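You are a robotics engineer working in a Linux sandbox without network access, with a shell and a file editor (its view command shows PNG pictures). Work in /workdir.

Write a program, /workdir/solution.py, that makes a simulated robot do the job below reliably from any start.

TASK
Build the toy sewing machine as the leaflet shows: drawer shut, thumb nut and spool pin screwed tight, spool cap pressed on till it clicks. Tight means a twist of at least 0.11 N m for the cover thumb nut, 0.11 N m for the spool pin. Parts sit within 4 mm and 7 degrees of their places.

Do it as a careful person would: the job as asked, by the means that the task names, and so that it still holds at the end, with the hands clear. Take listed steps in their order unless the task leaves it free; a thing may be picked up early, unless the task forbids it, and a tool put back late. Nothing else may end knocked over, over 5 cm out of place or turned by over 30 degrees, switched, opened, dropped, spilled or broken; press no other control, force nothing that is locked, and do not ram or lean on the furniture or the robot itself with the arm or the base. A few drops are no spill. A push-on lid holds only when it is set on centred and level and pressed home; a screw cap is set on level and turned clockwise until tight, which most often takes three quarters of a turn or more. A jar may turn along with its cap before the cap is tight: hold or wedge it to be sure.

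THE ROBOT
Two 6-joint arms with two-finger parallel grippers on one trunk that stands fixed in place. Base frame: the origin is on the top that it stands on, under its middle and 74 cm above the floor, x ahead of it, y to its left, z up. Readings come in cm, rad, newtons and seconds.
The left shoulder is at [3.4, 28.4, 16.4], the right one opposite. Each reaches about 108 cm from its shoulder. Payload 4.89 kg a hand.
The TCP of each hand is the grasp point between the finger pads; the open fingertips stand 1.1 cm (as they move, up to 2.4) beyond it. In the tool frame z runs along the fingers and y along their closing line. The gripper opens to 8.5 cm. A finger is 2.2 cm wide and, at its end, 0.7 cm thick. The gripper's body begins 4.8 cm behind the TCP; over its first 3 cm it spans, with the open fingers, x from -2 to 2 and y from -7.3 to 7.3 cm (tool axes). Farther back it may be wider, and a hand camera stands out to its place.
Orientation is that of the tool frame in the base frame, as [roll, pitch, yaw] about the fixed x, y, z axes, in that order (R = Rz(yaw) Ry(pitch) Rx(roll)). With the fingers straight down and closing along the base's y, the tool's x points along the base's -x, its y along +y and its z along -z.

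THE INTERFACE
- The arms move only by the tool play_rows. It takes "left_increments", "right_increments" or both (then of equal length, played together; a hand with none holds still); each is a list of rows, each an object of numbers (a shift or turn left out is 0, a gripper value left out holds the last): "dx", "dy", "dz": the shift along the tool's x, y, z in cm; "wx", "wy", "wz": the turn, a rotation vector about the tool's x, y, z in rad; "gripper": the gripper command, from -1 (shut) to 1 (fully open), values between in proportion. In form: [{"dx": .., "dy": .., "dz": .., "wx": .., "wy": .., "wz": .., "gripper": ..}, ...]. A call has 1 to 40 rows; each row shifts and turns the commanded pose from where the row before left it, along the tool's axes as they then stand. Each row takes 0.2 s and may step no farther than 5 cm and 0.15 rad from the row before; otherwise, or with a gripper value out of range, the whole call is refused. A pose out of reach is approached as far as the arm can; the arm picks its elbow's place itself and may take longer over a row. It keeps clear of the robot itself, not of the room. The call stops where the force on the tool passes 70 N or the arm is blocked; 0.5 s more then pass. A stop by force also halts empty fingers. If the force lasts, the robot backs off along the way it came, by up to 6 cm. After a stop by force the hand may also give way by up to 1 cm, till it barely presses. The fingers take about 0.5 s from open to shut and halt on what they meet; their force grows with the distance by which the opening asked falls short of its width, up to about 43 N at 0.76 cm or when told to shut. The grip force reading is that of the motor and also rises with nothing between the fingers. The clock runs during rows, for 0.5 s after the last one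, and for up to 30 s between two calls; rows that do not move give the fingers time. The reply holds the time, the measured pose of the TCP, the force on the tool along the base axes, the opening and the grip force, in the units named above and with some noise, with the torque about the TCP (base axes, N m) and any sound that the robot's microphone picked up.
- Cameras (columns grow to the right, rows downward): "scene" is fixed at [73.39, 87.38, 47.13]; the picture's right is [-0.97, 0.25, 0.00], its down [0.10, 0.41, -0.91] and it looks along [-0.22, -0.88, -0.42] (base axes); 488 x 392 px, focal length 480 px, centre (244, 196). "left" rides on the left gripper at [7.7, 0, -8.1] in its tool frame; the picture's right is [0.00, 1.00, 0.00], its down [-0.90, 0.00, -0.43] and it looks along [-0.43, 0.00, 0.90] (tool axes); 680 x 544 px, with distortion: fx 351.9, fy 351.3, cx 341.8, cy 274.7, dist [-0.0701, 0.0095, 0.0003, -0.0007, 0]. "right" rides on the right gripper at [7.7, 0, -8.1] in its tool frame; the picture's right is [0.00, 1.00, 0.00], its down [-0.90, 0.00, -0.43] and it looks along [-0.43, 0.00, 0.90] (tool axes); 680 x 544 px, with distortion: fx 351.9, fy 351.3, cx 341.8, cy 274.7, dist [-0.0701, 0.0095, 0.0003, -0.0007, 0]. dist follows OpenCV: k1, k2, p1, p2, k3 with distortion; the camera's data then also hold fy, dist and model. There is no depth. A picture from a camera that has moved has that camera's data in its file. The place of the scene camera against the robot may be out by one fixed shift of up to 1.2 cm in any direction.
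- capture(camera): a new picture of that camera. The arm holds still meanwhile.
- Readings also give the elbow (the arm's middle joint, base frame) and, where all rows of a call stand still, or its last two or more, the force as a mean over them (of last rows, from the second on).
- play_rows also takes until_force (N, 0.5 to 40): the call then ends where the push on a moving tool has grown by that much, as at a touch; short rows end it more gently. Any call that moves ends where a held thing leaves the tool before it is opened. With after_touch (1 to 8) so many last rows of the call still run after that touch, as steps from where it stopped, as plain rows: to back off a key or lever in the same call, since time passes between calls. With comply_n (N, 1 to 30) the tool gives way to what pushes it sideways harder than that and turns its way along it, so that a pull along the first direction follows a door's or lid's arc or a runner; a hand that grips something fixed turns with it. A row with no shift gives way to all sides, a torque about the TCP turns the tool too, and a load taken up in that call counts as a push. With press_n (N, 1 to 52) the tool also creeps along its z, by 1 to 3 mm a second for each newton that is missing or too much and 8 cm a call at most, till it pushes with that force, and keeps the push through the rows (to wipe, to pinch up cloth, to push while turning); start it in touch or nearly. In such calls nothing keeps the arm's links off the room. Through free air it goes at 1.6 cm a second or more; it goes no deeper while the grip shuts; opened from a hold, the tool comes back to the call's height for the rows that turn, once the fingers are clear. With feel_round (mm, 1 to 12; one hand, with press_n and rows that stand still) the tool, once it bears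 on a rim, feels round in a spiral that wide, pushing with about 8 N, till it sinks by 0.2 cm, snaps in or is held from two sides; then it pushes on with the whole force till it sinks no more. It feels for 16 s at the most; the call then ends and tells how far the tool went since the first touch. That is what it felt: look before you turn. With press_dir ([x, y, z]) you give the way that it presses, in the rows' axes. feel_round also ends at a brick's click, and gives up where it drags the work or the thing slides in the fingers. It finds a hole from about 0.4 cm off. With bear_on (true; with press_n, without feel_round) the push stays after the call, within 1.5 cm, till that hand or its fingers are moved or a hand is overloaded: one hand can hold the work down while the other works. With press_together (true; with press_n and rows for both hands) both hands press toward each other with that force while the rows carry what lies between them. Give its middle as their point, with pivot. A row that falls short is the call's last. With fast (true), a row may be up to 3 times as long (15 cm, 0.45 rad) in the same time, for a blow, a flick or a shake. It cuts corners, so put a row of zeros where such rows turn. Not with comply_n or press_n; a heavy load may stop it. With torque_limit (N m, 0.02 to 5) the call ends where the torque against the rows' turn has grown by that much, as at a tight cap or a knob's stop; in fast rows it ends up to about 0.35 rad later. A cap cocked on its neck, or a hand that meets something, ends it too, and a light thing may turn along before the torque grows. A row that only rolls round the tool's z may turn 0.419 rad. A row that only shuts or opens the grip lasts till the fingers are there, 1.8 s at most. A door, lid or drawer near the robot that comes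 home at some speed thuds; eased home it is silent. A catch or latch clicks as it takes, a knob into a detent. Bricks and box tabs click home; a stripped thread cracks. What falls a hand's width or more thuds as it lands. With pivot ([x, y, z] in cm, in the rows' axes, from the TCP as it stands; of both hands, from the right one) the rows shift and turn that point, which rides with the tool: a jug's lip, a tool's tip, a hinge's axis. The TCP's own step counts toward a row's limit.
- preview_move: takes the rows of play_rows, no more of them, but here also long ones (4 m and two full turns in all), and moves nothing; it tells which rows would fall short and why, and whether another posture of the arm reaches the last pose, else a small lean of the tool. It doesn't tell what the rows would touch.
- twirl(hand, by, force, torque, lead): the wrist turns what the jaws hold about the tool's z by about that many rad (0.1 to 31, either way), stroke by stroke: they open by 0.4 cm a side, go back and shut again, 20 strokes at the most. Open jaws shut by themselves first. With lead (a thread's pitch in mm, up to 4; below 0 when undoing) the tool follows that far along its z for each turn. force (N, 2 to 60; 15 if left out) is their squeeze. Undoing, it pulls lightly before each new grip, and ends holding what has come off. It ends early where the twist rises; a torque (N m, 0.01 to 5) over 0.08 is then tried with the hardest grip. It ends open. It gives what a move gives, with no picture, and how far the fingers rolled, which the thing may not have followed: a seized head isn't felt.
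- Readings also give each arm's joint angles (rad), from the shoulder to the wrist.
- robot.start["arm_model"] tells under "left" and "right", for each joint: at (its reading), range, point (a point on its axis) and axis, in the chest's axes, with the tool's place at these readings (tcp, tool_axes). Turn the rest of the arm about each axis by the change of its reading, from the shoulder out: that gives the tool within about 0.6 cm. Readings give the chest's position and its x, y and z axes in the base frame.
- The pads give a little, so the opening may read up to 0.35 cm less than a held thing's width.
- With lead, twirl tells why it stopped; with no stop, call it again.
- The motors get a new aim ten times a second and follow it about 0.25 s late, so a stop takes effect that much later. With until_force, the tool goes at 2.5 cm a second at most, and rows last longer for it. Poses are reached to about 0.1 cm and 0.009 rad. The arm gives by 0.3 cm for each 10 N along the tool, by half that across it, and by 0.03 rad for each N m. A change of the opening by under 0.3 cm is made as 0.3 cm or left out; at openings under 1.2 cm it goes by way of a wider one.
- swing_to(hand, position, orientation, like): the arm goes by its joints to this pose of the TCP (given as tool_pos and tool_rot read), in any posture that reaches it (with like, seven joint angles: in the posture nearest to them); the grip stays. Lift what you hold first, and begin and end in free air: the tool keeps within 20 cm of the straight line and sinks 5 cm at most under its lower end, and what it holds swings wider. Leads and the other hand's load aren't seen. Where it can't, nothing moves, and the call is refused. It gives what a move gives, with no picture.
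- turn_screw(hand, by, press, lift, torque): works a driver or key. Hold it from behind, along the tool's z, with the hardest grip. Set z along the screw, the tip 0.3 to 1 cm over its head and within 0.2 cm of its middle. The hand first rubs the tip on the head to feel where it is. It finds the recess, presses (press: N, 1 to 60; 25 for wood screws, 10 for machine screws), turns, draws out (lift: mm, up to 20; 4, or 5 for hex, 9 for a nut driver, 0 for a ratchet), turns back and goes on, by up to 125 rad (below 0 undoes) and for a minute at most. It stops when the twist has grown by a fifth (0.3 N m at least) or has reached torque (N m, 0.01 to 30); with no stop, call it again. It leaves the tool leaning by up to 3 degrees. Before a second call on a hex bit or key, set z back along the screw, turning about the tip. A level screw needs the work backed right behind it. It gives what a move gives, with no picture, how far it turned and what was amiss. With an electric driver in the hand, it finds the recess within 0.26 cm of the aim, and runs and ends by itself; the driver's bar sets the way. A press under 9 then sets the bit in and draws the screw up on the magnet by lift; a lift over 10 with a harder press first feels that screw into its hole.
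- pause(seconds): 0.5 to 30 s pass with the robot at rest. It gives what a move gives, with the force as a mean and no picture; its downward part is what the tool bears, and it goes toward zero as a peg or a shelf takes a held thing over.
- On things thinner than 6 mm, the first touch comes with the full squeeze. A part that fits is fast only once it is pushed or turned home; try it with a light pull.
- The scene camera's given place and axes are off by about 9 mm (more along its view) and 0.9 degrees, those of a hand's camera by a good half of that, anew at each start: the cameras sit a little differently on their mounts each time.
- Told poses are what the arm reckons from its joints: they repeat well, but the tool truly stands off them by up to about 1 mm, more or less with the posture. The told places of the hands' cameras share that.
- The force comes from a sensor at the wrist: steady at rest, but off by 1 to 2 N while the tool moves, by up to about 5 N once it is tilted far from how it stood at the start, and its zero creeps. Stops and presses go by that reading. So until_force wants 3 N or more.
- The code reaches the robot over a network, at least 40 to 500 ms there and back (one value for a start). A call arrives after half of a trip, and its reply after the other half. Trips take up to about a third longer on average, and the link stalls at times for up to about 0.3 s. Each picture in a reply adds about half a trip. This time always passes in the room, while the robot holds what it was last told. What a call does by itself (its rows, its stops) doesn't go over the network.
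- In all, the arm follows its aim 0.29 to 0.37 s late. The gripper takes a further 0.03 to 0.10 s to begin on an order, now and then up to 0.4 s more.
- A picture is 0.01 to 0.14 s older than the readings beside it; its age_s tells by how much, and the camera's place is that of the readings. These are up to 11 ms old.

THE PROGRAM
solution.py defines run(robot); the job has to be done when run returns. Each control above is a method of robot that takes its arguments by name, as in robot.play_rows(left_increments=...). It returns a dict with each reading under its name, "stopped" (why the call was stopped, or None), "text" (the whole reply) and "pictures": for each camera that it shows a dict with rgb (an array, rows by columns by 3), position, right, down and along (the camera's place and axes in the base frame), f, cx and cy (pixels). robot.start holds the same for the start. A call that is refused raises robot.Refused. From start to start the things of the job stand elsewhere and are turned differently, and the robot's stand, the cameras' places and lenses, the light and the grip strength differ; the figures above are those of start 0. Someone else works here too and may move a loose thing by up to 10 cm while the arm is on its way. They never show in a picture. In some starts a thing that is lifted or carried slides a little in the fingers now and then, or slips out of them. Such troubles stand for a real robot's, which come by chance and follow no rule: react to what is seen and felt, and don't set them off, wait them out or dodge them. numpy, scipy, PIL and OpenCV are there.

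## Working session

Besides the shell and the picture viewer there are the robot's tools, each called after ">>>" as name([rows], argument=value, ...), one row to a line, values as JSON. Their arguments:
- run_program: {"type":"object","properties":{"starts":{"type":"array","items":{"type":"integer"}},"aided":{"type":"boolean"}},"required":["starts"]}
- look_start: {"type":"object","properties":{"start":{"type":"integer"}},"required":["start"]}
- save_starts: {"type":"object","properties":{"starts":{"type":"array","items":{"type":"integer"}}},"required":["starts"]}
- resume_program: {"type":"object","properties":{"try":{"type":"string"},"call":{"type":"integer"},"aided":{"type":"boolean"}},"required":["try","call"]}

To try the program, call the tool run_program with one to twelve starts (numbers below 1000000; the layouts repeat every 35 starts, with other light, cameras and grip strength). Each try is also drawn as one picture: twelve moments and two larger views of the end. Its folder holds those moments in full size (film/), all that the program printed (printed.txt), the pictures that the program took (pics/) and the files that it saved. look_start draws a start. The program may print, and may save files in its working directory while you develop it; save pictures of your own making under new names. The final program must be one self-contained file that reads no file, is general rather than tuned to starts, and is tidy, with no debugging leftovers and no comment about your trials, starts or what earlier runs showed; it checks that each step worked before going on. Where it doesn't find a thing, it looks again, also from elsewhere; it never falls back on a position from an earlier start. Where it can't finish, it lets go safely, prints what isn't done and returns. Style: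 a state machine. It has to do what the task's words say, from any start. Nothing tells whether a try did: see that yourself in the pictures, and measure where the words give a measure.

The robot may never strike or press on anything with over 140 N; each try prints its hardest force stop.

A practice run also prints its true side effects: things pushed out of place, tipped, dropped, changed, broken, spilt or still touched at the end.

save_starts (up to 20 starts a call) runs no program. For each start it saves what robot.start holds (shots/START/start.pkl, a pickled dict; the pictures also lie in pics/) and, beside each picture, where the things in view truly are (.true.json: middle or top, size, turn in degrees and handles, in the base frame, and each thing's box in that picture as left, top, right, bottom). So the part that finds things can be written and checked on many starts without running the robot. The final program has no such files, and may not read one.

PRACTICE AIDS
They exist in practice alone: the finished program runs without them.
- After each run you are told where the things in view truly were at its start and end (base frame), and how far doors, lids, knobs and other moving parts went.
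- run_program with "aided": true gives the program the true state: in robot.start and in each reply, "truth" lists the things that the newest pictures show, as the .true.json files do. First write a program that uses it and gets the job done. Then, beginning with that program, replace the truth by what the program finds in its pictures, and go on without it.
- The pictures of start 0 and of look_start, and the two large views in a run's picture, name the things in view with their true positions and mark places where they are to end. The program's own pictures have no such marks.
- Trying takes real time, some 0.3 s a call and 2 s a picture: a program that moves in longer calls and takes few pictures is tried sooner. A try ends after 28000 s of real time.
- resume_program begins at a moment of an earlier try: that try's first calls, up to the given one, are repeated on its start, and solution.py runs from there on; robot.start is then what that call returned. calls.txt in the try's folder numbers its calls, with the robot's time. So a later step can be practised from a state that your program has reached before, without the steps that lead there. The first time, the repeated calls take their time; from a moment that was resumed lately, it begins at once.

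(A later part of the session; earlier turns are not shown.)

```bash
cd /workdir && cat dev/src/10_geometry.py dev/src/20_kit.py
```

```text
"""Build the toy sewing machine with two arms.

Every thing on the table has a small solid model.  The models are found in the
hand cameras' pictures by their colours, fitted by their edges, and then serve
to plan grips and ways that touch nothing else.  A state machine (class Job)
takes the parts through the leaflet's steps and checks each of them.

Lengths are in cm and angles in rad.  A pose is a 4 x 4 matrix.
"""
import contextlib
import functools
import itertools
from dataclasses import dataclass, field

import cv2
import numpy as np
from scipy import ndimage
from scipy.spatial.transform import Rotation

# ------------------------------------------------------------------ geometry

EX, EY, EZ = np.eye(3)


def rot(vector):
    """Rotation matrices for rotation vectors."""
    return Rotation.from_rotvec(vector).as_matrix()


def rotvec(matrix):
    return Rotation.from_matrix(matrix).as_rotvec()


def pose(place=(0, 0, 0), axes=np.eye(3)):
    place, axes = np.asarray(place, float), np.asarray(axes, float)
    out = np.zeros(np.broadcast_shapes(place.shape[:-1], axes.shape[:-2]) + (4, 4))
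    out[..., :3, :3], out[..., :3, 3], out[..., 3, 3] = axes, place, 1
    return out


def inv(frames):
    return np.linalg.inv(frames)


def put(frames, points):
    """Points of a frame, or of several frames, in the outer frame."""
    return points @ np.swapaxes(frames[..., :3, :3], -1, -2) + frames[..., None, :3, 3]


def shifted(frames, by):
    return pose(by) @ frames


def nudged(frames, twist):
    """Frames shifted by twist[:3] and turned about their origins by twist[3:]."""
    return pose(frames[..., :3, 3] + twist[..., :3], rot(twist[..., 3:]) @ frames[..., :3, :3])


def twist_between(a, b):
    return np.r_[b[:3, 3] - a[:3, 3], rotvec(b[:3, :3] @ a[:3, :3].T)]


def norm(v):
    return np.sqrt(np.einsum('...i,...i', v, v))


def dot(a, b):
    return np.einsum('...i,...i', a, b)


def unit(v):
    return v / (norm(v)[..., None] + 1e-12)


def swing(a, b):
    """The least rotation that takes direction a to direction b."""
    axis = np.cross(a, b)
    if norm(axis) < 1e-9:
        axis = 1e-9 * np.cross(a, np.eye(3)[np.argmin(np.abs(a))])
    return rot(axis / norm(axis) * np.arctan2(norm(axis), a @ b))


def spread(lo, hi, step):
    """Evenly spaced values from lo to hi, both included."""
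    return np.linspace(lo, hi, int(np.ceil(abs(hi - lo) / step - 0.013)) + 1)


def middles(lo, hi, step):
    ends = np.linspace(lo, hi, max(1, int(abs(hi - lo) / step + 0.513)) + 1)
    return (ends[1:] + ends[:-1]) / 2


def ring(count):
    angles = np.arange(count) * 2 * np.pi / count
    return np.c_[np.cos(angles), np.sin(angles), np.zeros(count)]


def grid(*axes):
    return np.stack(np.meshgrid(*axes, indexing='ij'), -1).reshape(-1, len(axes))


@dataclass
class Box:
    """A block, or with no paint a recess, by its spans along x, y and z."""
    x: tuple
    y: tuple
    z: tuple
    paint: str = None

    @property
    def ends(self):
        return np.sort(np.array([self.x, self.y, self.z], float)).T


@dataclass
class Turned:
    """A turned piece along z: (radius, z, paint from here on), bottom to top."""
    profile: list
    at: tuple = (0, 0)


@dataclass
class Hole:
    """The mouth of a bore."""
    at: tuple
    facing: np.ndarray
    radius: float


@dataclass
class Seam:
    """A closed line on a flat face."""
    corners: list
    facing: np.ndarray


def peg(x, y, radius, foot, top, paint, bevel=0.0):
    tip = [(radius, top - bevel, paint)] + [(radius - bevel, top, paint)] * (bevel > 0)
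    return Turned([(0, foot, paint), (radius, foot, paint), *tip, (0, top, paint)], (x, y))


class Shape:
    """A rigid model: solids for clearance and hiding, edges and skin for seeing."""

    def __init__(self, *pieces, step=0.3):
        self.pieces, self.step = pieces, step
        solids = []
        for piece in pieces:
            if isinstance(piece, Box) and piece.paint:
                solids.append([*piece.ends.mean(0), *np.ptp(piece.ends, axis=0) / 2, 0])
            elif isinstance(piece, Turned):
                for (r0, z0, _), (r1, z1, _) in itertools.pairwise(piece.profile):
                    if z1 > z0 and min(r0, r1) > 0:
                        solids.append([*piece.at, (z0 + z1) / 2, *[min(r0, r1)] * 2, (z1 - z0) / 2, 1])
        solids = np.array(solids, np.float32)
        self.mid, self.half, self.round = solids[:, :3], solids[:, 3:6], solids[:, 6] > 0
        self.lo, self.hi = (self.mid - self.half).min(0), (self.mid + self.half).max(0)
        self.centre, self.size = (self.lo + self.hi) / 2.0, self.hi - self.lo
        self.reach = norm(self.size) / 2
        self._edges, self._limbs, self._skin = [np.zeros((0, 13))], [np.zeros((0, 5))], []
        for piece in pieces:
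            {Box: self._add_box, Turned: self._add_turned, Hole: self._add_hole,
             Seam: self._add_seam}[type(piece)](piece)
        self.edges, self.limbs = np.vstack(self._edges), np.vstack(self._limbs)
        skin = np.vstack(self._skin)
        skin = skin[self.distance(skin[:, :3] + 0.03 * skin[:, 3:6]) > 0]
        self.skin, self.normals, self.paints = skin[:, :3], skin[:, 3:6], skin[:, 6].astype(int)

    @staticmethod
    def _table(points, *columns):
        wide = [np.broadcast_to(c, (len(points), np.shape(c)[-1] if np.ndim(c) else 1)) for c in columns]
        return np.hstack([points, *wide])

    def _in_blocks(self, points):
        inside = np.zeros(len(points), bool)
        for box in self.pieces:
            if isinstance(box, Box):
                inside[((points > box.ends[0]) & (points < box.ends[1])).all(1)] = bool(box.paint)
        return inside

    def _add_box(self, box):
        ends = box.ends
        for i, j, k in ((0, 1, 2), (1, 2, 0), (2, 0, 1)):
            along, u, v = np.eye(3)[[i, j, k]]
            points = grid(middles(*ends[:, i], self.step), ends[:, j], ends[:, k]) @ [along, u, v]
            signs = grid([-1, 1], [-1, 1])
            full = np.array([self._in_blocks(points + 0.02 * (a * u + b * v)) for a, b in signs]).T
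            out = -full.astype(float) @ signs
            rounded = points - 0.025 * out @ [u, v]
            table = self._table(rounded, along, out[:, :1] * u, out[:, 1:] * v, 1)
            self._edges.append(table[full.sum(1) % 2 == 1])
            for side, level in zip((-1, 1), ends[:, i] if box.paint else ()):
                points = grid([level], spread(*ends[:, j], self.step), spread(*ends[:, k], self.step))
                self._skin.append(self._table(points @ [along, u, v], side * along, PAINTS.index(box.paint)))

    def _add_turned(self, piece):
        foot, before = np.array([*piece.at, 0.0]), None
        for (r0, z0, paint), (r1, z1, _) in itertools.pairwise(piece.profile):
            length = np.hypot(r1 - r0, z1 - z0)
            out = np.array([z1 - z0, r0 - r1]) / length
            if before:
                way = ring(self._count(r0))
                crease = paint != before[1] or out @ before[0] < 0.75 and max(length, before[2]) > 0.2
                sides = [way * n[0] + EZ * n[1] for n in (before[0], out)]
                self._edges.append(self._table(foot + way * r0 + EZ * z0, np.cross(EZ, way), *sides, crease))
            for t in middles(0, 1, min(self.step, 0.3) / length):
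                r, z = r0 + t * (r1 - r0), z0 + t * (z1 - z0)
                way = ring(self._count(r))
                self._skin.append(self._table(foot + way * r + EZ * z, way * out[0] + EZ * out[1],
                                              PAINTS.index(paint)))
                if z1 - z0 > 0.13:
                    self._limbs.append([[*piece.at, z, r, (r1 - r0) / (z1 - z0)]])
            before = out, paint, length

    def _add_hole(self, hole):
        way = ring(16) @ swing(EZ, hole.facing).T
        self._edges.append(self._table(hole.at + way * hole.radius, np.cross(hole.facing, way),
                                       hole.facing, hole.facing, 1))

    def _add_seam(self, seam):
        for a, b in zip(np.array(seam.corners), np.roll(seam.corners, 1, axis=0)):
            points = a + middles(0, 1, self.step / norm(b - a))[:, None] * (b - a)
            self._edges.append(self._table(points, unit(b - a), seam.facing, seam.facing, 1))

    def _count(self, radius):
        return max(12, int(2 * np.pi * radius / self.step))

    def distance(self, points):
        """How far points of the shape's frame lie outside it."""
        x, y, z = (np.abs(points[..., i, None].astype(np.float32) - self.mid[:, i]) for i in range(3))
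        x, y = (np.where(self.round, np.hypot(x, y), x) - self.half[:, 0],
                np.where(self.round, np.float32(-9), y - self.half[:, 1]))
        z -= self.half[:, 2]
        outside = np.sqrt(np.maximum(x, 0) ** 2 + np.maximum(y, 0) ** 2 + np.maximum(z, 0) ** 2)
        return (outside + np.minimum(np.maximum(np.maximum(x, y), z), 0)).min(-1)

    def hides(self, points, eyes, grown):
        """Which lines of sight, given in the shape's frame, pass through it."""
        sight = unit(eyes - points)
        ahead = np.maximum(dot(self.centre - points, sight), 0)
        hidden = norm(points + ahead[:, None] * sight - self.centre) < self.reach + 2 * abs(grown)
        start = points[hidden].astype(np.float32).T[..., None] - self.mid.T[:, None]
        way = sight[hidden].astype(np.float32).T[..., None] + np.float32(1e-9)
        half = np.maximum(self.half + np.float32(grown), 0).T
        mid, span = -start / way, half[:, None] / np.abs(way)
        enter, leave = (mid - span).max(0), (mid + span).min(0)
        if self.round.any():
            flat = way[0] ** 2 + way[1] ** 2
            mid = -(start[0] * way[0] + start[1] * way[1]) / flat
            span = np.sqrt(np.maximum(mid ** 2 - (start[0] ** 2 + start[1] ** 2 - half[0] ** 2) / flat, 0))
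            enter = np.where(self.round, np.maximum(enter, mid - span), enter)
            leave = np.where(self.round, np.minimum(leave, mid + span), leave)
        far = norm(eyes - points)[hidden, None] - 4.8
        hidden[hidden] = (np.minimum(leave, far) > np.maximum(enter, 0)).any(1)
        return hidden

    def outline(self, eyes, most=None):
        """Edge points seen from eyes: (which eye, which sample, point, tangent)."""
        point, tangent, side_a, side_b, crease = np.split(self.edges, [3, 6, 9, 12], axis=1)
        a, b = (eyes @ side.T > dot(point, side) for side in (side_a, side_b))
        eye, sample = np.nonzero((a ^ b) | (a & (crease.T > 0)))
        found = [(eye, sample, point[sample], tangent[sample])]
        axis, radius, slope = self.limbs[:, :3], self.limbs[:, 3], self.limbs[:, 4]
        rel = eyes[:, None] - axis
        cosine = (radius + slope * rel[..., 2]) / (np.hypot(rel[..., 0], rel[..., 1]) + 1e-9)
        eye, sample = np.nonzero(np.abs(cosine) < 0.9)
        for n, side in enumerate((-1, 1)):
            angle = np.arctan2(rel[eye, sample, 1], rel[eye, sample, 0]) + side * np.arccos(cosine[eye, sample])
            way = np.c_[np.cos(angle), np.sin(angle), 0 * angle]
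            found.append((eye, len(point) + 2 * sample + n, axis[sample] + way * radius[sample, None],
                          unit(way * slope[sample, None] + EZ)))
        eye, sample, point, tangent = map(np.concatenate, zip(*found))
        if most:
            keep = sample * 0.618034 % 1 * len(eye) < most * len(eyes)
            eye, sample, point, tangent = eye[keep], sample[keep], point[keep], tangent[keep]
        seen = ~self.hides(point, eyes[eye], -0.03)
        return eye[seen], sample[seen], point[seen], tangent[seen]


@dataclass(eq=False)
class Body:
    """A shape at a pose."""
    shape: Shape
    pose: np.ndarray

    @property
    def centre(self):
        return put(self.pose, self.shape.centre[None])[0]

    @property
    def skin(self):
        return put(self.pose, self.shape.skin)

    def distance(self, points, limit):
        """How far points lie outside the body, counted up to limit."""
        local = (points - self.pose[:3, 3]) @ self.pose[:3, :3]
        near = ((local > self.shape.lo - limit) & (local < self.shape.hi + limit)).all(-1)
        out = np.full(points.shape[:-1], float(limit))
        out[near] = np.minimum(self.shape.distance(local[near]), limit)
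        return out

    def hides(self, points, eye, grown=-0.04):
        back = inv(self.pose)
        return self.shape.hides(put(back, points), put(back, eye[None]), grown)


# ------------------------------------------------------------------- the kit

# A paint's tint (log red/green, log green/blue) at its palest and its deepest, and its scatter.
TINTS = {
    'mat': ((0, 0), (0.05, 0.08), 0.04), 'wood': ((0.04, 0.12), (0.42, 0.66), 0.07),
    'pink': ((0.09, -0.09), (0.5, -0.01), 0.06), 'red': ((0.58, 0.04), (1.5, 0.08), 0.15),
    'brass': ((0.12, 0.4), (0.55, 1.5), 0.13), 'brown': ((0.25, 0.15), (0.72, 0.58), 0.09),
    'cream': ((-0.02, -0.06), (0.14, 0.2), 0.05), 'steel': ((0, -0.09), (0.18, 0.2), 0.07),
    'blue': ((-0.09, -0.3), (-0.35, -0.8), 0.12), 'yellow': ((0.05, 0.38), (0.28, 1.25), 0.09),
    'dark': ((0, 0), (0.3, 0.3), 0.3)}
PAINTS = list(TINTS)

# The base's x points to its drawer side, its y to the pillar's end.
BASE = Shape(
    Box((-6, 6), (-11, -9.3), (0, 3.4), 'wood'),
    Box((-6, 6), (-9.3, -4.7), (0, 2), 'wood'),
    Box((-6, 6), (-4.7, -2), (0, 3.4), 'wood'),
    Box((-6, 0), (-2, 3), (0, 3.4), 'wood'),
    *[Box((0, 6), (-2, 3), z, 'wood') for z in ((0, 0.5), (2.6, 3.4))],
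    Box((-6, 6), (3, 11), (0, 3.4), 'wood'),
    peg(0, -7, 0.25, 2, 3.1, 'steel', 0.1),
    peg(0, -10.1, 0.29, 3.4, 4.15, 'steel', 0.12),
    peg(0, -3.9, 0.29, 3.4, 4.15, 'steel', 0.12),
    peg(-4.1, 0.5, 0.39, 3.4, 4.4, 'wood', 0.12),
    peg(4.3, 0.5, 0.6, 3.4, 4.85, 'wood', 0.12),
    peg(0.8, 8.3, 0.39, 3.4, 4.3, 'wood', 0.12),
    peg(-1, 6, 0.29, 3.4, 15.6, 'steel', 0.08), step=0.45)

MAT = Shape(Box((-14.5, 14.5), (-38, 38), (0, 1), 'mat'),
            Seam([(-14, -37.5, 1), (14, -37.5, 1), (14, 37.5, 1), (-14, 37.5, 1)], EZ), step=1.5)
HOLDERS = Shape(
    Box((1.8, 4.2), (-30, -29), (1, 3.7), 'wood'), Box((1.8, 4.2), (-21.3, -20.3), (1, 3.7), 'wood'),
    *[Box(x, y, (3.7, 4.3), 'wood') for x in ((1.8, 2.53), (3.47, 4.2)) for y in ((-30, -29), (-21.3, -20.3))],
    Box((-12.3, -8.7), (-23.5, -19.5), (1, 2.95), 'wood'), Box((9, 12), (-22.5, -17.5), (1, 1.7), 'wood'),
    Box((6.3, 8.4), (29.9, 33.1), (1, 5.2), 'wood'), Box((-11.3, -8.7), (25.8, 34.2), (1, 3.95), 'wood'),
    step=0.5)
LEAFLET = Shape(Box((-0.3, 0), (-21, 21), (0, 29.7), 'cream'), step=1.5)
LEAFLET_LEAN = pose((0, 0, 0.5), rot(-EY * np.pi / 6))
DRAWER_WAY = Shape(Box((6, 16.2), (-3.9, 4.9), (0, 3), 'wood'), step=1.5)
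ROD_TOP = np.array([[-1, 6, 15.6]])     # on the base
STUD_TOP = np.array([[-1, -0.5, 5.1]])  # on the arm
ARM_HEAD = np.array([[0, -8.2, 1.5]])


def bar(length, paint):
    return Shape(Turned([(0, -length, 'steel'), (0.29, -length, 'steel'), (0.29, 0, paint), (0.52, 0.02, paint),
                         (0.69, 0.25, paint), (0.69, 1.28, paint), (0.5, 1.47, paint), (0, 1.5, '')]), step=0.22)


SHAPES = {
    'bobbin': Shape(Turned([
        (0, 0, 'dark'), (0.3, 0, 'steel'), (1.03, 0, 'steel'), (1.03, 0.12, 'steel'), (0.98, 0.12, 'red'),
        (0.98, 1.08, 'steel'), (1.03, 1.08, 'steel'), (1.03, 1.2, 'steel'), (0.3, 1.2, 'dark'),
        (0, 1.2, '')]), step=0.22),
    'drawer': Shape(
        Box((-2.45, 2.45), (0, 2), (-5.85, 0), 'brown'),
        Box((-2.12, 2.12), (0.3, 2), (-5.5, -0.35)),
        Turned([(0, 0, 'brass'), (0.32, 0, 'brass'), (0.32, 0.63, 'brass'), (0.7, 0.63, 'brass'),
                (0.7, 1.48, 'brass'), (0.55, 1.63, 'brass'), (0, 1.63, '')], (0, 1)), step=0.35),
    'plate': Shape(
        Box((-2.4, 2.4), (-3.8, 3.8), (0, 0.9), 'steel'),
        *[Hole((0, y, z), way, 0.35) for y in (-3.1, 3.1) for z, way in ((0, -EZ), (0.9, EZ))], step=0.4),
    'pincushion': Shape(Turned([
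        (0, 0, 'dark'), (0.45, 0, 'wood'), (1.5, 0, 'wood'), (1.59, 0.15, 'wood'), (1.59, 1.58, 'red'),
        (1.54, 1.6, 'red'), (1.68, 1.98, 'red'), (1.54, 2.52, 'red'), (0.85, 3.03, 'red'), (0, 3.03, '')])),
    'thimble': Shape(Turned([
        (0, 0, 'dark'), (0.66, 0, 'brass'), (1.01, 0, 'brass'), (1.01, 0.16, 'brass'), (0.94, 0.26, 'brass'),
        (0.9, 1.72, 'brass'), (0.75, 1.99, 'brass'), (0.2, 2.18, 'brass'), (0, 2.2, '')]), step=0.2),
    'pillar': Shape(
        Box((-2.1, 2.1), (-2.5, 2.5), (0, 7), 'pink'),
        peg(0.8, 1.3, 0.39, 7, 7.8, 'wood', 0.12),
        Hole((-1, -1, 7), EZ, 0.35), Hole((-1, -1, 0), -EZ, 0.35), Hole((0.8, 1.3, 0), -EZ, 0.45),
        Hole((2.1, 0, 3.8), EX, 0.45), step=0.4),
    'knob': Shape(Turned([
        (0, -1.5, 'wood'), (0.4, -1.5, 'wood'), (0.4, 0, 'cream'), (1.3, 0, 'cream'), (1.4, 0.1, 'cream'),
        (1.4, 1.02, 'cream'), (1.16, 1.25, 'cream'), (0.9, 1.27, 'cream'), (0.9, 1.44, 'cream'),
        (0.59, 1.44, 'brass'), (0.54, 1.57, 'brass'), (0, 1.57, '')]), step=0.25),
    'arm': Shape(
        Box((-2.1, 2.1), (-9.7, -4.55), (-2, 4), 'pink'),
        Box((-2.1, 2.1), (-4.55, 9.5), (0, 2.6), 'pink'),
        Box((0.35, 1.25), (-3, 9.5), (1.4, 2.6)),
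        Box((0, 1.6), (1.95, 2.85), (1.1, 2.6)),
        peg(-1, -0.5, 0.28, 2.6, 5.1, 'steel', 0.08),
        Hole((-1, 6, 2.6), EZ, 0.35), Hole((-1, 6, 0), -EZ, 0.35), Hole((0.8, 8.3, 0), -EZ, 0.45),
        *[Hole((x, y, z), way, 0.35) for x, y in ((-0.7, -5.9), (0.7, -8.2))
          for z, way in ((-2, -EZ), (4, EZ))], step=0.45),
    'shaft': Shape(Turned([
        (0, -12.62, 'steel'), (0.4, -12.62, 'steel'), (0.4, -7.75, 'brass'), (0.71, -7.75, 'brass'),
        (0.71, -6.95, 'brass'), (0.4, -6.95, 'steel'), (0.4, 0, 'red'), (2.6, 0, 'red'), (2.8, 0.2, 'red'),
        (2.8, 1.2, 'red'), (2.6, 1.4, 'red'), (0, 1.4, '')]), step=0.35),
    'cover': Shape(
        Box((-2.1, 2.1), (-7, 7), (0, 1.4), 'cream'),
        *[Hole((-1, y, z), way, 0.35) for y in (-3, 3.5) for z, way in ((0, -EZ), (1.4, EZ))], step=0.45),
    'pin': Shape(Turned([
        (0, 0, 'dark'), (0.32, 0, 'brown'), (1.23, 0, 'brown'), (1.23, 2.08, 'brown'), (0.29, 2.08, 'steel'),
        (0.29, 6.6, 'steel'), (0.23, 6.65, 'steel'), (0.23, 7.38, 'steel'), (0, 7.38, '')]), step=0.25),
    'nut': Shape(Turned([
        (0, 0, 'dark'), (0.32, 0, 'brass'), (1.14, 0, 'brass'), (1.22, 0.12, 'brass'), (1.22, 1.28, 'brass'),
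        (1.14, 1.4, 'brass'), (0.32, 1.4, 'dark'), (0, 1.4, '')]), step=0.25),
    'needle bar': bar(8.4, 'blue'),
    'presser bar': bar(9.8, 'yellow'),
    'spool': Shape(Turned([
        (0, 0, 'dark'), (0.34, 0, 'red'), (1.24, 0, 'wood'), (1.49, 0.03, 'wood'), (1.49, 0.42, 'wood'),
        (1.44, 0.42, 'red'), (1.44, 3.98, 'wood'), (1.49, 3.98, 'wood'), (1.49, 4.37, 'wood'),
        (1.24, 4.4, 'red'), (0.34, 4.4, 'dark'), (0, 4.4, '')])),
    'cap': Shape(Turned([
        (0, 0, 'dark'), (0.3, 0, 'cream'), (0.9, 0, 'cream'), (0.9, 1.11, 'cream'), (0.6, 1.42, 'cream'),
        (0, 1.42, '')]), step=0.2),
}

HALF_TURN_X, HALF_TURN_Y, HALF_TURN_Z = rot(np.pi * np.eye(3))
SQUARE_TURNS = Rotation.create_group('O').as_matrix()
SPINS = pose(axes=rot(np.arange(24)[:, None] * np.pi / 12 * EZ))
FORWARD = np.array([EY, EZ, EX]).T


@dataclass
class Pinch:
    """A way to hold a part, with points given midway between the pads."""
    axis: np.ndarray            # the closing line
    width: float
    lo: tuple                   # corners of the patch on which the pads may bear
    hi: tuple
    aims: tuple = ()            # where to hold it, the best first; by default in the middle
    cost: float = 0.0


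def waist(width, low, high, *heights, cost=0.0):
    return Pinch(EX, width, (0, 0, low), (0, 0, high), [(0, 0, z) for z in heights], cost)


def end_to_end(length, radius):
    return Pinch(EZ, length, (-0.7 * radius, -0.7 * radius, length / 2), (0.7 * radius, 0.7 * radius, length / 2), cost=2)


@dataclass(eq=False)
class Part:
    """A part of the kit and its place in the machine."""
    name: str
    seat: np.ndarray            # its pose on the base
    depth: float                # how far it slides from the first touch to its seat
    paint: str                  # the paint to look for
    heart: np.ndarray           # the middle of its thickest portion
    girth: float                # about half the width of that portion
    pinches: list
    host: str = 'base'          # what guides it to its seat
    way: tuple = (0, 0, 1)      # the side of the base from which it comes
    finish: str = None          # what is left to do once it is on: shut, screw or click
    short: float = 0.0          # how far short of its seat it is let go
    round: bool = True          # whether it is alike all round its z
    twins: tuple = ()           # turns about its middle that change nothing
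    home: np.ndarray = None     # its pose in its holder on the mat

    def __post_init__(self):
        self.shape, self.heart = SHAPES[self.name], np.array(self.heart, float)
        self.twins = pose(self.heart, [np.eye(3), *self.twins]) @ pose(-self.heart)
        self.plugged = np.isclose(self.shape.lo[2], -self.depth)
        turned = pose(self.heart, SQUARE_TURNS) @ pose(-self.heart)
        overlap = (self.shape.distance(put(turned, self.shape.skin[::5])) < 0.55).mean(1)
        self.lookalikes = self.distinct(turned[overlap > 0.7], 24)

    def apart(self, one, others):
        """How far poses of the part lie from one, and by what angle."""
        rel = (inv(one) @ others)[..., None, :, :] @ self.twins
        cosine = rel[..., 2, 2] if self.round else (np.trace(rel, axis1=-2, axis2=-1) - 2) / 2
        centre = self.shape.centre[None]
        return norm(put(rel, centre) - centre)[..., 0, 0], np.arccos(np.clip(cosine.max(-1), -1, 1))

    def variants(self, frame):
        """The poses that are as good as this one."""
        if not self.round:
            return frame @ self.twins
        level = pose(axes=rot(EZ * np.arctan2(-frame[2, 0], frame[2, 1])))
        return ((frame @ level @ self.twins)[:, None] @ SPINS).reshape(-1, 4, 4)

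    def nearest(self, frame, like):
        """The pose as good as frame that is turned least from another."""
        twins = frame @ self.twins
        if self.round:
            twins = np.array([pose(t[:3, 3], swing(like[:3, 2], t[:3, 2]) @ like[:3, :3]) for t in twins])
        return twins[np.argmax(np.trace(inv(like) @ twins, axis1=1, axis2=2))]

    def distinct(self, poses, count):
        """The first few poses that differ from each other."""
        kept = []
        while len(poses) and len(kept) < count:
            kept.append(poses[0])
            shift, angle = self.apart(poses[0], poses)
            poses = poses[shift + angle * self.shape.reach > 0.6]
        return np.array(kept)


PARTS = {part.name: part for part in (
    Part('bobbin', pose((0, -7, 2)), 1.1, 'any', (0, 0, 0.6), 1.0, [waist(2.04, 0, 1.2), end_to_end(1.2, 1)],
         twins=[HALF_TURN_X]),
    Part('drawer', pose((5.87, 0.5, 0.53), FORWARD), 6.0, 'brown', (0, 1, -2.9), 2.4,
         [Pinch(EX, 1.4, (0, 1, 0.65), (0, 1, 1.55), [(0, 1, 1.45)], cost=1),
          Pinch(EX, 4.9, (0, 0, -5.85), (0, 2, 0), [(0, 1, -1.3), (0, 1, -2.9), (0, 1, -4.6)])],
         way=EX, finish='shut', short=3.0, round=False),
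    Part('plate', pose((0, -7, 3.4)), 0.8, 'steel', (0, 0, 0.45), 2.6,
         [Pinch(EX, 4.8, (0, -3.8, 0), (0, 3.8, 0.9), [(0, y, 0.45) for y in (0, -2, 2)]),
          Pinch(EY, 7.6, (-2.4, 0, 0), (2.4, 0, 0.9), cost=1)],
         round=False, twins=[HALF_TURN_X, HALF_TURN_Y, HALF_TURN_Z], home=pose((10.5, -20, 1.7))),
    Part('pincushion', pose((-4.1, 0.5, 3.4)), 1.0, 'red', (0, 0, 1.7), 1.5, [waist(3.25, 0.1, 1.6)]),
    Part('thimble', pose((4.3, 0.5, 3.4)), 1.5, 'brass', (0, 0, 1.1), 1.0,
         [waist(1.88, 0, 1.75, 1.1), end_to_end(2.2, 0.4)]),
    Part('pillar', pose((0, 7, 3.4)), 12.2, 'pink', (0, 0, 3.5), 2.4,
         [Pinch(EX, 4.2, (0, -2.5, 0), (0, 2.5, 7), [(0, -0.5, 5.7), (0, 0, 3.5), (0, 0, 1.3)]),
          Pinch(EY, 5.0, (-2.1, 0, 0), (2.1, 0, 7), [(-0.5, 0, 5.7), (0, 0, 3.5), (0, 0, 1.3)])], round=False),
    Part('knob', pose((2.1, 7, 7.2), FORWARD), 1.5, 'cream', (0, 0, 0.6), 1.1, [waist(2.8, 0.05, 1.1, 0.9)],
         host='pillar', way=EX, home=pose((8.45, 31.5, 4), FORWARD)),
    Part('arm', pose((0, 0, 10.4)), 5.2, 'pink', (0, 0, 1.0), 3.0,
         [Pinch(EX, 4.2, (0, -9.7, 0), (0, 9.5, 2.6), [(0, y, 1.3) for y in (0.5, -2, 3, -6.5)])],
         round=False, home=pose((-10.5, -25.5, 3))),
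    Part('shaft', pose((0.8, 9.75, 12.2), swing(EZ, EY)), 1.5, 'red', (0, 0, 0.7), 1.8,
         [waist(5.6, 0.1, 1.3), Pinch(EZ, 1.4, (-1, 0.8, 0.7), (1, 2.6, 0.7), [(0, 2.1, 0.7)], cost=0.5),
          waist(0.8, -6.5, -0.5, -3)],
         host='arm', home=pose((3, -19.25, 4.1), swing(EZ, EY))),
    Part('cover', pose((0, 2.5, 13)), 2.6, 'cream', (0, 0, 0.7), 2.6,
         [Pinch(EX, 4.2, (0, -7, 0), (0, 7, 1.4), [(0, y, 0.7) for y in (0.25, -2.3, 2.8, -5, 5.3)])],
         host='arm', round=False, home=pose((-3.5, -28, 1))),
    Part('nut', pose((-1, -0.5, 14.4)), 1.2, 'brass', (0, 0, 0.7), 1.1, [waist(2.44, 0.05, 1.35), end_to_end(1.4, 1.1)],
         host='arm', finish='screw', short=0.62, twins=[HALF_TURN_X]),
    Part('pin', pose((-1, 6, 14.4)), 1.2, 'brown', (0, 0, 1.05), 1.2,
         [waist(2.46, 0, 2.08), waist(0.58, 2.1, 6.6, 3.6, 5.5, cost=1.5)], finish='screw', short=0.7),
    Part('needle bar', pose((0.7, -8.2, 14.4)), 8.4, 'blue', (0, 0, 0.75), 0.7, [waist(1.4, 0.1, 1.4)],
         host='arm', home=pose((-10, 27.4, 9.4))),
    Part('presser bar', pose((-0.7, -5.9, 14.4)), 9.8, 'yellow', (0, 0, 0.75), 0.7, [waist(1.4, 0.1, 1.4)],
         host='arm', home=pose((-10, 32.6, 10.8))),
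    Part('spool', pose((-1, 6, 16.5)), 5.3, 'red', (0, 0, 2.2), 1.6, [waist(3.0, 0, 4.4, 3.2, 2.2), end_to_end(4.4, 1.4)],
         host='pin', twins=[HALF_TURN_X]),
    Part('cap', pose((-1, 6, 21.1)), 0.7, 'cream', (0, 0, 0.7), 0.9, [waist(1.8, 0, 1.15), end_to_end(1.42, 0.6)],
         host='pin', finish='click', short=0.15))}
```

```bash
cd /workdir && cat dev/src/30_vision.py dev/src/40_hand.py
```

```text
# ------------------------------------------------------------ fitting by edges

# How far a fit may shift a thing along the room's axes and turn it about them.
FREE = (1, 1, 1, 0.4, 0.4, 0.4)
LEVEL = (1, 1, 0.01, 1e-4, 1e-4, 0.1)
LOOSE = (0.2, 0.2, 0.1, 0.03, 0.03, 0.03)
GUIDED = (0.05, 0.05, 0.05, 0.005, 0.005, 0.005)


class View:
    """A hand camera's picture, with the hands that may be in the way."""

    def __init__(self, picture, mount, grey, screens):
        self.rgb, self.mount, self.grey, self.screens = picture['rgb'], mount, grey, screens
        axes = Rotation.from_matrix(np.array([picture[k] for k in ('right', 'down', 'along')]).T).as_matrix()
        self.told = pose(picture['position'], axes)
        self.trim = np.zeros(6)
        self.focal = np.array([picture['f'], picture.get('fy', picture['f'])])
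        self.middle = np.array([picture['cx'], picture['cy']])
        self.lens = picture.get('dist', np.zeros(5))
        smooth = cv2.GaussianBlur(self.rgb.astype(np.float32), (0, 0), 0.7)
        gx, gy = (cv2.Sobel(smooth, -1, a, 1 - a, scale=1 / 8) for a in (1, 0))
        tensor = np.dstack([dot(gx, gx), dot(gx, gy), dot(gy, gy)])
        self.tensor = tensor / np.float32(1.5 + 4 * np.median(tensor[..., 0] + tensor[..., 2]))
        self.colours = None

    @property
    def pose(self):
        """The told pose, set right for the camera's mount and for this posture."""
        return nudged(self.told @ pose(self.mount[:3], rot(self.mount[3:])), self.trim)

    def project(self, points):
        """Pixels of points, and which of them lie in the picture."""
        camera = self.pose
        local = (points - camera[:3, 3]) @ camera[:3, :3]
        depth = np.maximum(local[..., 2], 1e-3)
        x, y = local[..., 0] / depth, local[..., 1] / depth
        k1, k2, p1, p2, k3 = self.lens
        rr = np.minimum(x * x + y * y, 2.5)
        gain = 1 + rr * (k1 + rr * (k2 + rr * k3)) + 2 * (p1 * y + p2 * x)
        pixels = np.stack([x * gain + p2 * rr, y * gain + p1 * rr], -1) * self.focal + self.middle
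        height, width = self.rgb.shape[:2]
        u, v = pixels[..., 0], pixels[..., 1]
        return pixels, (depth > 2) & (rr < 2.5) & (u > 3) & (v > 3) & (u < width - 4) & (v < height - 4)

    def sees(self, points, others=()):
        """Which points are in the picture and not behind a hand or one of the others."""
        seen = self.project(points)[1]
        eye = self.pose[:3, 3]
        if not seen.any():
            return seen
        centre = points[seen].mean(0)
        reach, way = norm(points[seen] - centre).max(), unit(eye - centre)
        for body, grown in [(b, -0.06) for b in others] + [(b, 0.04) for b in self.screens]:
            rel = body.centre - centre
            if norm(rel - way * max(rel @ way, 0)) < reach + body.shape.reach:
                seen[seen] = ~body.hides(points[seen], eye, grown)
        return seen


def sample(image, pixels):
    """Values of an image of up to four channels between its pixels."""
    flat = pixels.reshape(-1, 2).astype(np.float32)
    padded = np.pad(flat, ((0, -len(flat) % 256 + 256), (0, 0))).reshape(-1, 256, 2)
    values = cv2.remap(image, padded, None, cv2.INTER_LINEAR, borderMode=cv2.BORDER_REPLICATE)
    return values.reshape(-1, *image.shape[2:])[:len(flat)].reshape(*pixels.shape[:-1], *image.shape[2:])


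@dataclass
class Matches:
    """Model edge points and the picture's nearest edges."""
    guess: np.ndarray     # which pose the point belongs to
    sample: np.ndarray    # which of the model's samples it is
    point: np.ndarray
    slope: np.ndarray     # pixels across the edge for each cm that the point moves
    offset: np.ndarray    # pixels to the edge found
    clear: np.ndarray     # how distinct that edge is, 0 to 1
    profile: np.ndarray   # the same for each pixel of the line searched

    def support(self, blur=0.9):
        return self.clear * np.exp(-0.5 * (self.offset / blur) ** 2)

    def rows(self, origin):
        return np.hstack([self.slope, np.cross(self.point - origin, self.slope)])


def match_edges(view, shape, poses, radius, others=(), most=None):
    camera = view.pose
    eyes = np.einsum('hji,hj->hi', poses[:, :3, :3], camera[:3, 3] - poses[:, :3, 3])
    guess, which, point, tangent = shape.outline(eyes, most)
    point = np.einsum('nij,nj->ni', poses[guess, :3, :3], point) + poses[guess, :3, 3]
    tangent = np.einsum('nij,nj->ni', poses[guess, :3, :3], tangent)
    across = np.cross(tangent, unit(point - camera[:3, 3]))
    keep = (norm(across) > 0.25) & view.sees(point, others)
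    guess, which, point, tangent, across = (a[keep] for a in (guess, which, point, tangent, unit(across)))
    pixel, ahead, aside = view.project(np.array([point, point + 0.01 * tangent, point + 0.01 * across]))[0]
    along = unit(ahead - pixel)
    normal = along[:, ::-1] * [1, -1]
    steps = np.arange(-radius - 1, radius + 2)
    tensor = sample(view.tensor, pixel[:, None] + normal[:, None] * steps[:, None])
    nx, ny = normal.T.astype(np.float32)[..., None]
    power = tensor[..., 0] * nx * nx + 2 * tensor[..., 1] * nx * ny + tensor[..., 2] * ny * ny
    power = np.maximum(power, 1e-6)
    clear = (power / (1 + power + 6 * (tensor[..., 0] + tensor[..., 2] - power)))[:, 1:-1]
    clear *= (power[:, 1:-1] >= power[:, :-2]) & (power[:, 1:-1] > power[:, 2:])
    best = np.argmax(clear * power[:, 1:-1] ** 0.1 * np.exp(-(steps[1:-1] / radius) ** 2), 1)
    n = np.arange(len(best))
    a, b, c = (np.log(power[n, best + i]) for i in range(3))
    offset = steps[best + 1] + np.clip(0.5 * (c - a) / np.maximum(2 * b - a - c, 1e-6), -0.5, 0.5)
    slope = across * dot(aside - pixel, normal)[:, None] / 0.01
    return Matches(guess, which, point, slope, offset, clear[n, best], clear)


def weights(matches, radius):
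    return matches.clear ** 2 / (1 + (matches.offset / (0.35 * radius)) ** 2)


def hunt(shape, poses, views, others=(), reach=0.5):
    """Move guesses that may be out by some reach to where most of their edges meet one."""
    dice, out = np.random.default_rng(0), poses @ pose(shape.centre)
    nearest = min(norm(view.pose[:3, 3] - out[0, :3, 3]) for view in views)
    radius = int(np.clip(2.4 * reach * views[0].focal[0] / nearest, 6, 30))
    found = [match_edges(view, shape, poses, radius, others, 400 // len(views)) for view in views]
    guess, profile = (np.concatenate([getattr(f, key) for f in found]) for key in ('guess', 'profile'))
    rows = np.vstack([f.rows(out[f.guess, :3, 3]) for f in found]).astype(np.float32)
    give = reach * np.repeat([1, 1 / max(shape.reach, 2.5)], 3)
    best = np.zeros((len(poses), 8, 6))
    for size in (1, 0.6, 0.35, 0.2, 0.1):
        bell = 0.5 * (np.arange(-8, 9)[None] / (0.8 + 0.15 * size * radius)) ** 2
        soft = np.exp(ndimage.grey_dilation(np.log(np.pad(profile, ((0, 1), (3, 3))) + 1e-3), structure=-bell))
        for g in range(len(poses)):
            own = np.nonzero(guess == g)[0]
            tried = np.vstack([best[g], np.repeat(best[g], 30, 0) + dice.normal(0, size, (240, 6)) * give])
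            at = np.clip(np.float32(tried) @ rows[own].T + (radius + 3.5), 0, 2 * radius + 6).astype(int)
            best[g] = tried[np.argsort(-soft[own, at].sum(1), kind='stable')[:8]]
    return nudged(out, best[:, 0]) @ pose(-shape.centre)


def refine(shape, poses, views, others=(), radii=(6, 4, 3, 2, 2), give=FREE):
    """Fit several guesses at a shape's pose, each by itself.

    Gives the poses, the share of their edges that the pictures bear out, and
    how many edge points were in view.
    """
    poses = poses @ pose(shape.centre)
    back, count = pose(-shape.centre), len(poses)
    for radius in radii:
        normal = np.tile(np.diag(np.array(give) ** -2.0) * radius ** 2, (count, 1, 1))
        pull = np.zeros((count, 6))
        for view in views:
            found = match_edges(view, shape, poses @ back, radius, others, 80 if count > 6 else None)
            rows = found.rows(poses[found.guess, :3, 3])
            share = (found.guess == np.arange(count)[:, None]) * weights(found, radius)
            normal += (share @ (rows[:, :, None] * rows[:, None]).reshape(-1, 36)).reshape(-1, 6, 6)
            pull += share @ (rows * found.offset[:, None])
        poses = nudged(poses, np.linalg.solve(normal, pull[..., None])[..., 0])
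    return (poses @ back, *edge_support(shape, poses @ back, views, others))


def edge_support(shape, poses, views, others=(), blur=0.9):
    """For each pose, the share of its edges that is borne out, and how many points were in view.

    The direction with the least support weighs most, so that a long straight
    line does not pass for a thing.
    """
    borne, seen = np.zeros((2, len(poses), 3, 3))
    for view in views:
        found = match_edges(view, shape, poses, int(2 * blur + 1), others)
        across = unit(found.slope)
        square = (across[:, :, None] * across[:, None]).reshape(-1, 9)
        own = found.guess == np.arange(len(poses))[:, None]
        borne += ((own * found.support(blur)) @ square).reshape(-1, 3, 3)
        seen += (own @ square).reshape(-1, 3, 3)
    count = np.trace(seen, axis1=1, axis2=2)
    mean = np.trace(borne, axis1=1, axis2=2) / (count + 5)
    floor = (1 + 0.01 * count)[:, None, None] * np.eye(3)
    least = np.linalg.eigvals(np.linalg.solve(seen + floor, borne + floor * mean[:, None, None])).real.min(1)
    return np.sqrt(mean * np.abs(least)), count


def adjust(groups, views, others=(), radii=(4, 3, 2, 2), mounts=()):
    """Fit bodies and cameras to each other.

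    A group is (bodies that move as one, how far they may: shift and turn along
    the first one's axes).  Each view may give a little, as the arm's true posture
    does, and the given camera mounts are set right as well.
    """
    give = [g for _, g in groups] + [[0.04] * 3 + [0.0008] * 3] * len(views)
    give += [[0.4] * 3 + [0.01] * 3] * len(mounts)
    stiffness = np.diag(np.ravel(give) ** -2.0)
    for g, (bodies, _) in enumerate(groups):
        axes, own = np.kron(np.eye(2), bodies[0].pose[:3, :3]), slice(6 * g, 6 * g + 6)
        stiffness[own, own] = axes @ stiffness[own, own] @ axes.T
    state = [np.zeros(6) for _ in groups] + [v.trim for v in views] + list(mounts)
    everything = [b for bodies, _ in groups for b in bodies] + list(others)
    for radius in radii:
        normal, pull = stiffness.copy(), -stiffness @ np.ravel(state)
        for (g, (bodies, _)), (v, view) in itertools.product(enumerate(groups), enumerate(views)):
            camera = view.pose
            for body in bodies:
                found = match_edges(view, body.shape, body.pose[None], radius,
                                    [b for b in everything if b is not body])
                by_camera = -found.rows(camera[:3, 3])
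                blocks = {g: found.rows(bodies[0].centre), len(groups) + v: by_camera}
                for m, mount in enumerate(mounts, len(groups) + len(views)):
                    if mount is view.mount:
                        blocks[m] = (by_camera.reshape(-1, 3) @ camera[:3, :3]).reshape(-1, 6)
                rows = np.hstack(list(blocks.values()))
                slots = np.concatenate([6 * b + np.arange(6) for b in blocks])
                weighted = rows.T * weights(found, radius) / (0.6 * radius) ** 2
                normal[np.ix_(slots, slots)] += weighted @ rows
                pull[slots] += weighted @ found.offset
        steps = np.linalg.solve(normal, pull).reshape(-1, 6)
        for value, step in zip(state, steps):
            value += step
        for (bodies, _), step in zip(groups, steps):
            pivot = pose(bodies[0].centre)
            for body in bodies:
                body.pose = nudged(pivot, step) @ inv(pivot) @ body.pose
    return np.sqrt(np.diag(np.linalg.inv(normal))).reshape(-1, 6)[:len(groups)]


# ------------------------------------------------------------ hands and arms

HANDS = ('left', 'right')
OPEN = 8.5
CAMERA_PLACE, CAMERA_LEAN = np.array([7.7, 0, -8.1]), 0.445
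DOWN = np.diag([-1.0, 1, -1])
PALM = Box((-2, 2), (-2.4, 2.4), (-6.2, -4.7), 'dark')


def finger_tip(gap):
    """How far the fingertips stand beyond the TCP at an opening."""
    return np.sqrt(5.75 ** 2 - (gap / 2 - 0.57) ** 2) - 3.3


def pad_boxes(gap):
    tip = finger_tip(gap)
    return [Box((-1.1, 1.1), (s * gap / 2, s * (gap / 2 + 0.75)), (tip - 3.75, tip), 'dark') for s in (-1, 1)]


def hand_shape(gap):
    return _hand_shape(round(float(gap) * 20) / 20)


@functools.lru_cache(None)
def _hand_shape(gap):
    tip, face = finger_tip(gap), gap / 2
    links = [(0.75, face + 0.7, face + 1.35, tip - 3.8, tip - 0.6), (0.75, face, face + 2.0, tip - 4.3, tip - 3.6),
             (1.4, face + 0.2, face + 3.1, tip - 6.5, tip - 4.3), (1.4, 2.5, 5.8 + 0.33 * face, -9.6, tip - 6.5)]
    for t in (0, 0.25, 0.5, 0.75):
        y, z = (1 - t) * np.array([face + 0.75, tip - 4.45]) + t * np.array([1.32, -7.75])
        links.append((1.95, y - 0.6, y + 0.6, z - 0.9, z + 0.6))
    boxes = [Box((-x, x), (s * y0, s * y1), (z0, z1), 'dark') for x, y0, y1, z0, z1 in links for s in (-1, 1)]
    return Shape(*pad_boxes(gap), *boxes,
                 PALM, Box((-2, 2), (-3.8, 3.8), (-8.2, -6.2), 'dark'), peg(0, 0, 3.85, -16, -7.9, 'dark'),
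                 Box((-5.9, -3), (-1.9, 1.9), (-12.2, -7.8), 'dark'),
                 Box((3, 7), (-0.8, 0.8), (-12.6, -9.4), 'dark'),
                 Box((6.4, 10.2), (-1.6, 1.6), (-11.3, -7.5), 'dark'), step=0.55)


def thinned(points, cell):
    """About one of the points in each cell of that size, the outermost."""
    points = points[np.argsort(-norm(points - points.mean(0)))]
    return points[np.unique(np.floor(points / cell), axis=0, return_index=True)[1]]


@functools.lru_cache(None)
def hand_probes(shape, rough):
    """Points on a hand and how much room each wants beyond itself."""
    skin, tip = shape.skin, shape.hi[2]
    low, high = skin[:, 2] > tip - 0.01, skin[:, 2] < -5.2
    cells = (1.2, 2.5, 5) if rough else (0.05, 0.7, 1.5)
    groups = [thinned(skin[which], cell) for which, cell in zip((low, ~low & ~high, high), cells)]
    return np.vstack([np.c_[points, np.full(len(points), margin)] for points, margin in zip(groups, (0, 0.1, 0.7))])


def hand_balls(gap):
    """Balls that enclose a hand beyond its arm's own: centres and radii."""
    sides = [(0, s * y, z, r) for s in (-1, 1)
             for y, z, r in ((4, -7.5, 3.6), (gap / 2 + 1, -3.5, 2.6), (gap / 2 + 0.4, 0, 2.2))]
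    return np.array([(8.3, 0, -9.4, 3), (5, 0, -11, 2), (-4.2, 0, -10, 3.1), *sides])


class Arm:
    """Joint angles and the room that an arm takes, for its elbow-up posture."""

    RADII = np.repeat([6.1, 5.2, 6.3, 4.6, 4.4, 4.2, 4.2], [1, 10, 3, 10, 4, 4, 5])

    def __init__(self, model, chest):
        self.side = np.sign(model['point'][0][1])
        self.mirror = np.array([1, self.side, 1])
        points = (np.array(model['point']) + chest) * self.mirror
        across = np.array([np.sin(model['at'][0]), np.cos(model['at'][0]), 0])
        self.foot = points[0]
        self.offsets = (points[[1, 3, 5]] - self.foot) @ across
        self.upper = norm(np.cross(points[3] - points[1], across))
        self.fore = norm(points[4] - points[3])
        reach = (np.array(model['tcp']) + chest) * self.mirror - points[5]
        self.hand = abs(reach @ (model['axis'][6] * self.mirror))
        self.wrist = np.sqrt(reach @ reach - self.hand ** 2)
        self.limits = np.array(model['range'])[[0, 1, 3, 4, 5, 6]] + [0.06, -0.06]
        self.limits[2] = 0.35, 2.76
        self.limits[3] = -0.2, 3.1
        self.limits[4] = 0.3, np.pi - 0.3

    def posture(self, tools):
        """For tool poses: joint angles, centres of the arm's balls, and how far the joints are from their limits."""
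        x, z = tools[:, :3, 0] * self.mirror, tools[:, :3, 2] * self.mirror
        flange = tools[:, :3, 3] * self.mirror - self.hand * z - self.foot
        away = np.hypot(flange[:, 0], flange[:, 1])
        pan = np.arcsin(np.clip(self.offsets[2] / away, -1, 1)) - np.arctan2(flange[:, 1], flange[:, 0])
        out, across = np.c_[np.cos(pan), -np.sin(pan), 0 * pan], np.c_[np.sin(pan), np.cos(pan), 0 * pan]
        link = unit(np.cross(z, across))
        wrist = flange - self.wrist * link
        far, high = dot(wrist, out), wrist[:, 2]
        cosine = (far ** 2 + high ** 2 - self.upper ** 2 - self.fore ** 2) / (2 * self.upper * self.fore)
        bend = np.arccos(np.clip(cosine, -1, 1))
        lean = np.arctan2(far, high) - np.arctan2(self.fore * np.sin(bend), self.upper + self.fore * np.cos(bend))
        joints = np.c_[pan, lean, bend, lean + bend + np.arctan2(link[:, 2], dot(link, out)),
                       np.arccos(np.clip(-dot(z, across), -1, 1)),
                       np.arctan2(dot(np.cross(link, x), z), -dot(link, x))]
        elbow = self.upper * (out * np.sin(lean)[:, None] + EZ * np.cos(lean)[:, None])
        inner, outer, last = (across * offset for offset in self.offsets)
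        links = [(1.15 * inner, inner, 1), (inner, inner + elbow, 10), (1.1 * inner + elbow, outer + elbow, 3),
                 (outer + elbow, wrist - last + outer, 10), (wrist - 1.1 * last, wrist, 4),
                 (wrist - 2 * link, flange, 4), (flange - 2 * z, flange + 10 * z, 5)]
        balls = np.concatenate([np.linspace(a, b, n, axis=1) for a, b, n in links], 1)
        slack = np.minimum(joints - self.limits[:, 0], self.limits[:, 1] - joints).min(1)
        return joints, (balls + self.foot) * self.mirror, np.minimum(slack, away / 16 - 1)

    def between(self, start, end, step=4.5):
        """Tool poses, a row apart, that lead from start to end inside the wrist's range."""
        ends = np.array([start, end])
        joints = self.posture(ends)[0]
        leans = rotvec([swing(-EZ, tool[:3, 2]) for tool in ends])
        level = rot(-leans) @ ends[:, :3, :3] @ DOWN
        yaws = np.arctan2(level[:, 1, 0], level[:, 0, 0])
        yaws += 2 * np.pi * np.round((self.side * (joints[:, 5] - joints[:, 0]) - yaws) / (2 * np.pi))
        count = 1 + int(norm(end[:3, 3] - start[:3, 3]) / step)
        while True:
            place, lean, yaw = (np.linspace(*a, count + 1) for a in (ends[:, :3, 3], leans, yaws[:, None] * EZ))
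            axes = rot(lean) @ rot(yaw) @ DOWN
            if norm(rotvec(inv(axes[:-1]) @ axes[1:])).max() < min(0.14, 0.1 * step):
                return pose(place, axes)[1:]
            count += 1


class Rig:
    """The robot's controls, in terms of poses and openings."""

    def __init__(self, robot):
        self.robot, self.reading = robot, robot.start
        self.arms = {h: Arm(robot.start['arm_model'][h], robot.start['chest position']) for h in HANDS}
        self.mounts = {h: np.zeros(6) for h in HANDS}
        self.greys = {h: np.ones(3, np.float32) for h in HANDS}
        self.aims = {h: self.tool(h) for h in HANDS}

    def tool(self, hand):
        turn = Rotation.from_euler('xyz', self.reading[f'{hand}_tool_rot'])
        return pose(self.reading[f'{hand}_tool_pos'], turn.as_matrix())

    def gap(self, hand):
        return min(max(self.reading[f'{hand}_finger_gap'], 0), OPEN)

    def force(self, hand):
        return np.array(self.reading.get(f'{hand}_mean force', self.reading[f'{hand}_wrist_force']))

    def clicked(self):
        return any(sound in str(self.reading.get('heard')) for sound in ('snap', 'click'))

    def body(self, hand):
        return Body(hand_shape(self.gap(hand)), self.tool(hand))

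    def call(self, control, **arguments):
        self.reading = getattr(self.robot, control)(**arguments)
        return self.reading['stopped']

    def follow(self, hand, tools, still=0, gap=None, **options):
        """Lead a hand through tool poses.  Gives why it stopped, or None."""
        tools = np.array([self.aims[hand], *tools])
        rows = [dict(zip(('dx', 'dy', 'dz', 'wx', 'wy', 'wz'), map(float, [*s[:3, 3], *rotvec(s[:3, :3])])))
                for s in inv(tools[:-1]) @ tools[1:]] + [{} for _ in range(still)]
        if gap is not None:
            rows[0]['gripper'] = float(np.clip(2 * gap / OPEN - 1, -1, 1))
        for first in range(0, len(rows), 40):
            if self.call('play_rows', **{f'{hand}_increments': rows[first:first + 40]}, **options):
                break
        self.reckon(hand, tools[-1])
        return self.reading['stopped']

    def reckon(self, hand, meant):
        """Keep track of the commanded pose, round which the measured one scatters."""
        miss = twist_between(meant, self.tool(hand))
        strayed = self.reading['stopped'] or norm(miss * np.repeat([1, 15], 3)) > 0.2
        self.aims[hand] = nudged(meant, miss * (1 if strayed else 0.25))

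    def press(self, hand, way, force, rows, **options):
        """Creep along a direction until the hand pushes with a force."""
        way = list(map(float, way @ self.aims[hand][:3, :3]))
        return self.follow(hand, [], still=rows, press_n=force, press_dir=way, **options)

    def slide(self, hand, end, step, still=2, **options):
        """Move a hand straight to a pose, by so much in each row."""
        start = self.aims[hand]
        twist = twist_between(start, end)
        count = 1 + int(max(norm(twist[:3]) / step, norm(twist[3:]) / min(0.06, step / 5)))
        tools = nudged(start, np.linspace(0, 1, count + 1)[1:, None] * twist)
        return self.follow(hand, tools, still, **options)

    def grip(self, hand, gap):
        self.follow(hand, [], still=3, gap=gap)

    def look(self, hand):
        picture = self.robot.capture(camera=hand)['pictures'][hand]
        return View(picture, self.mounts[hand], self.greys[hand], [self.body(h) for h in HANDS])
```

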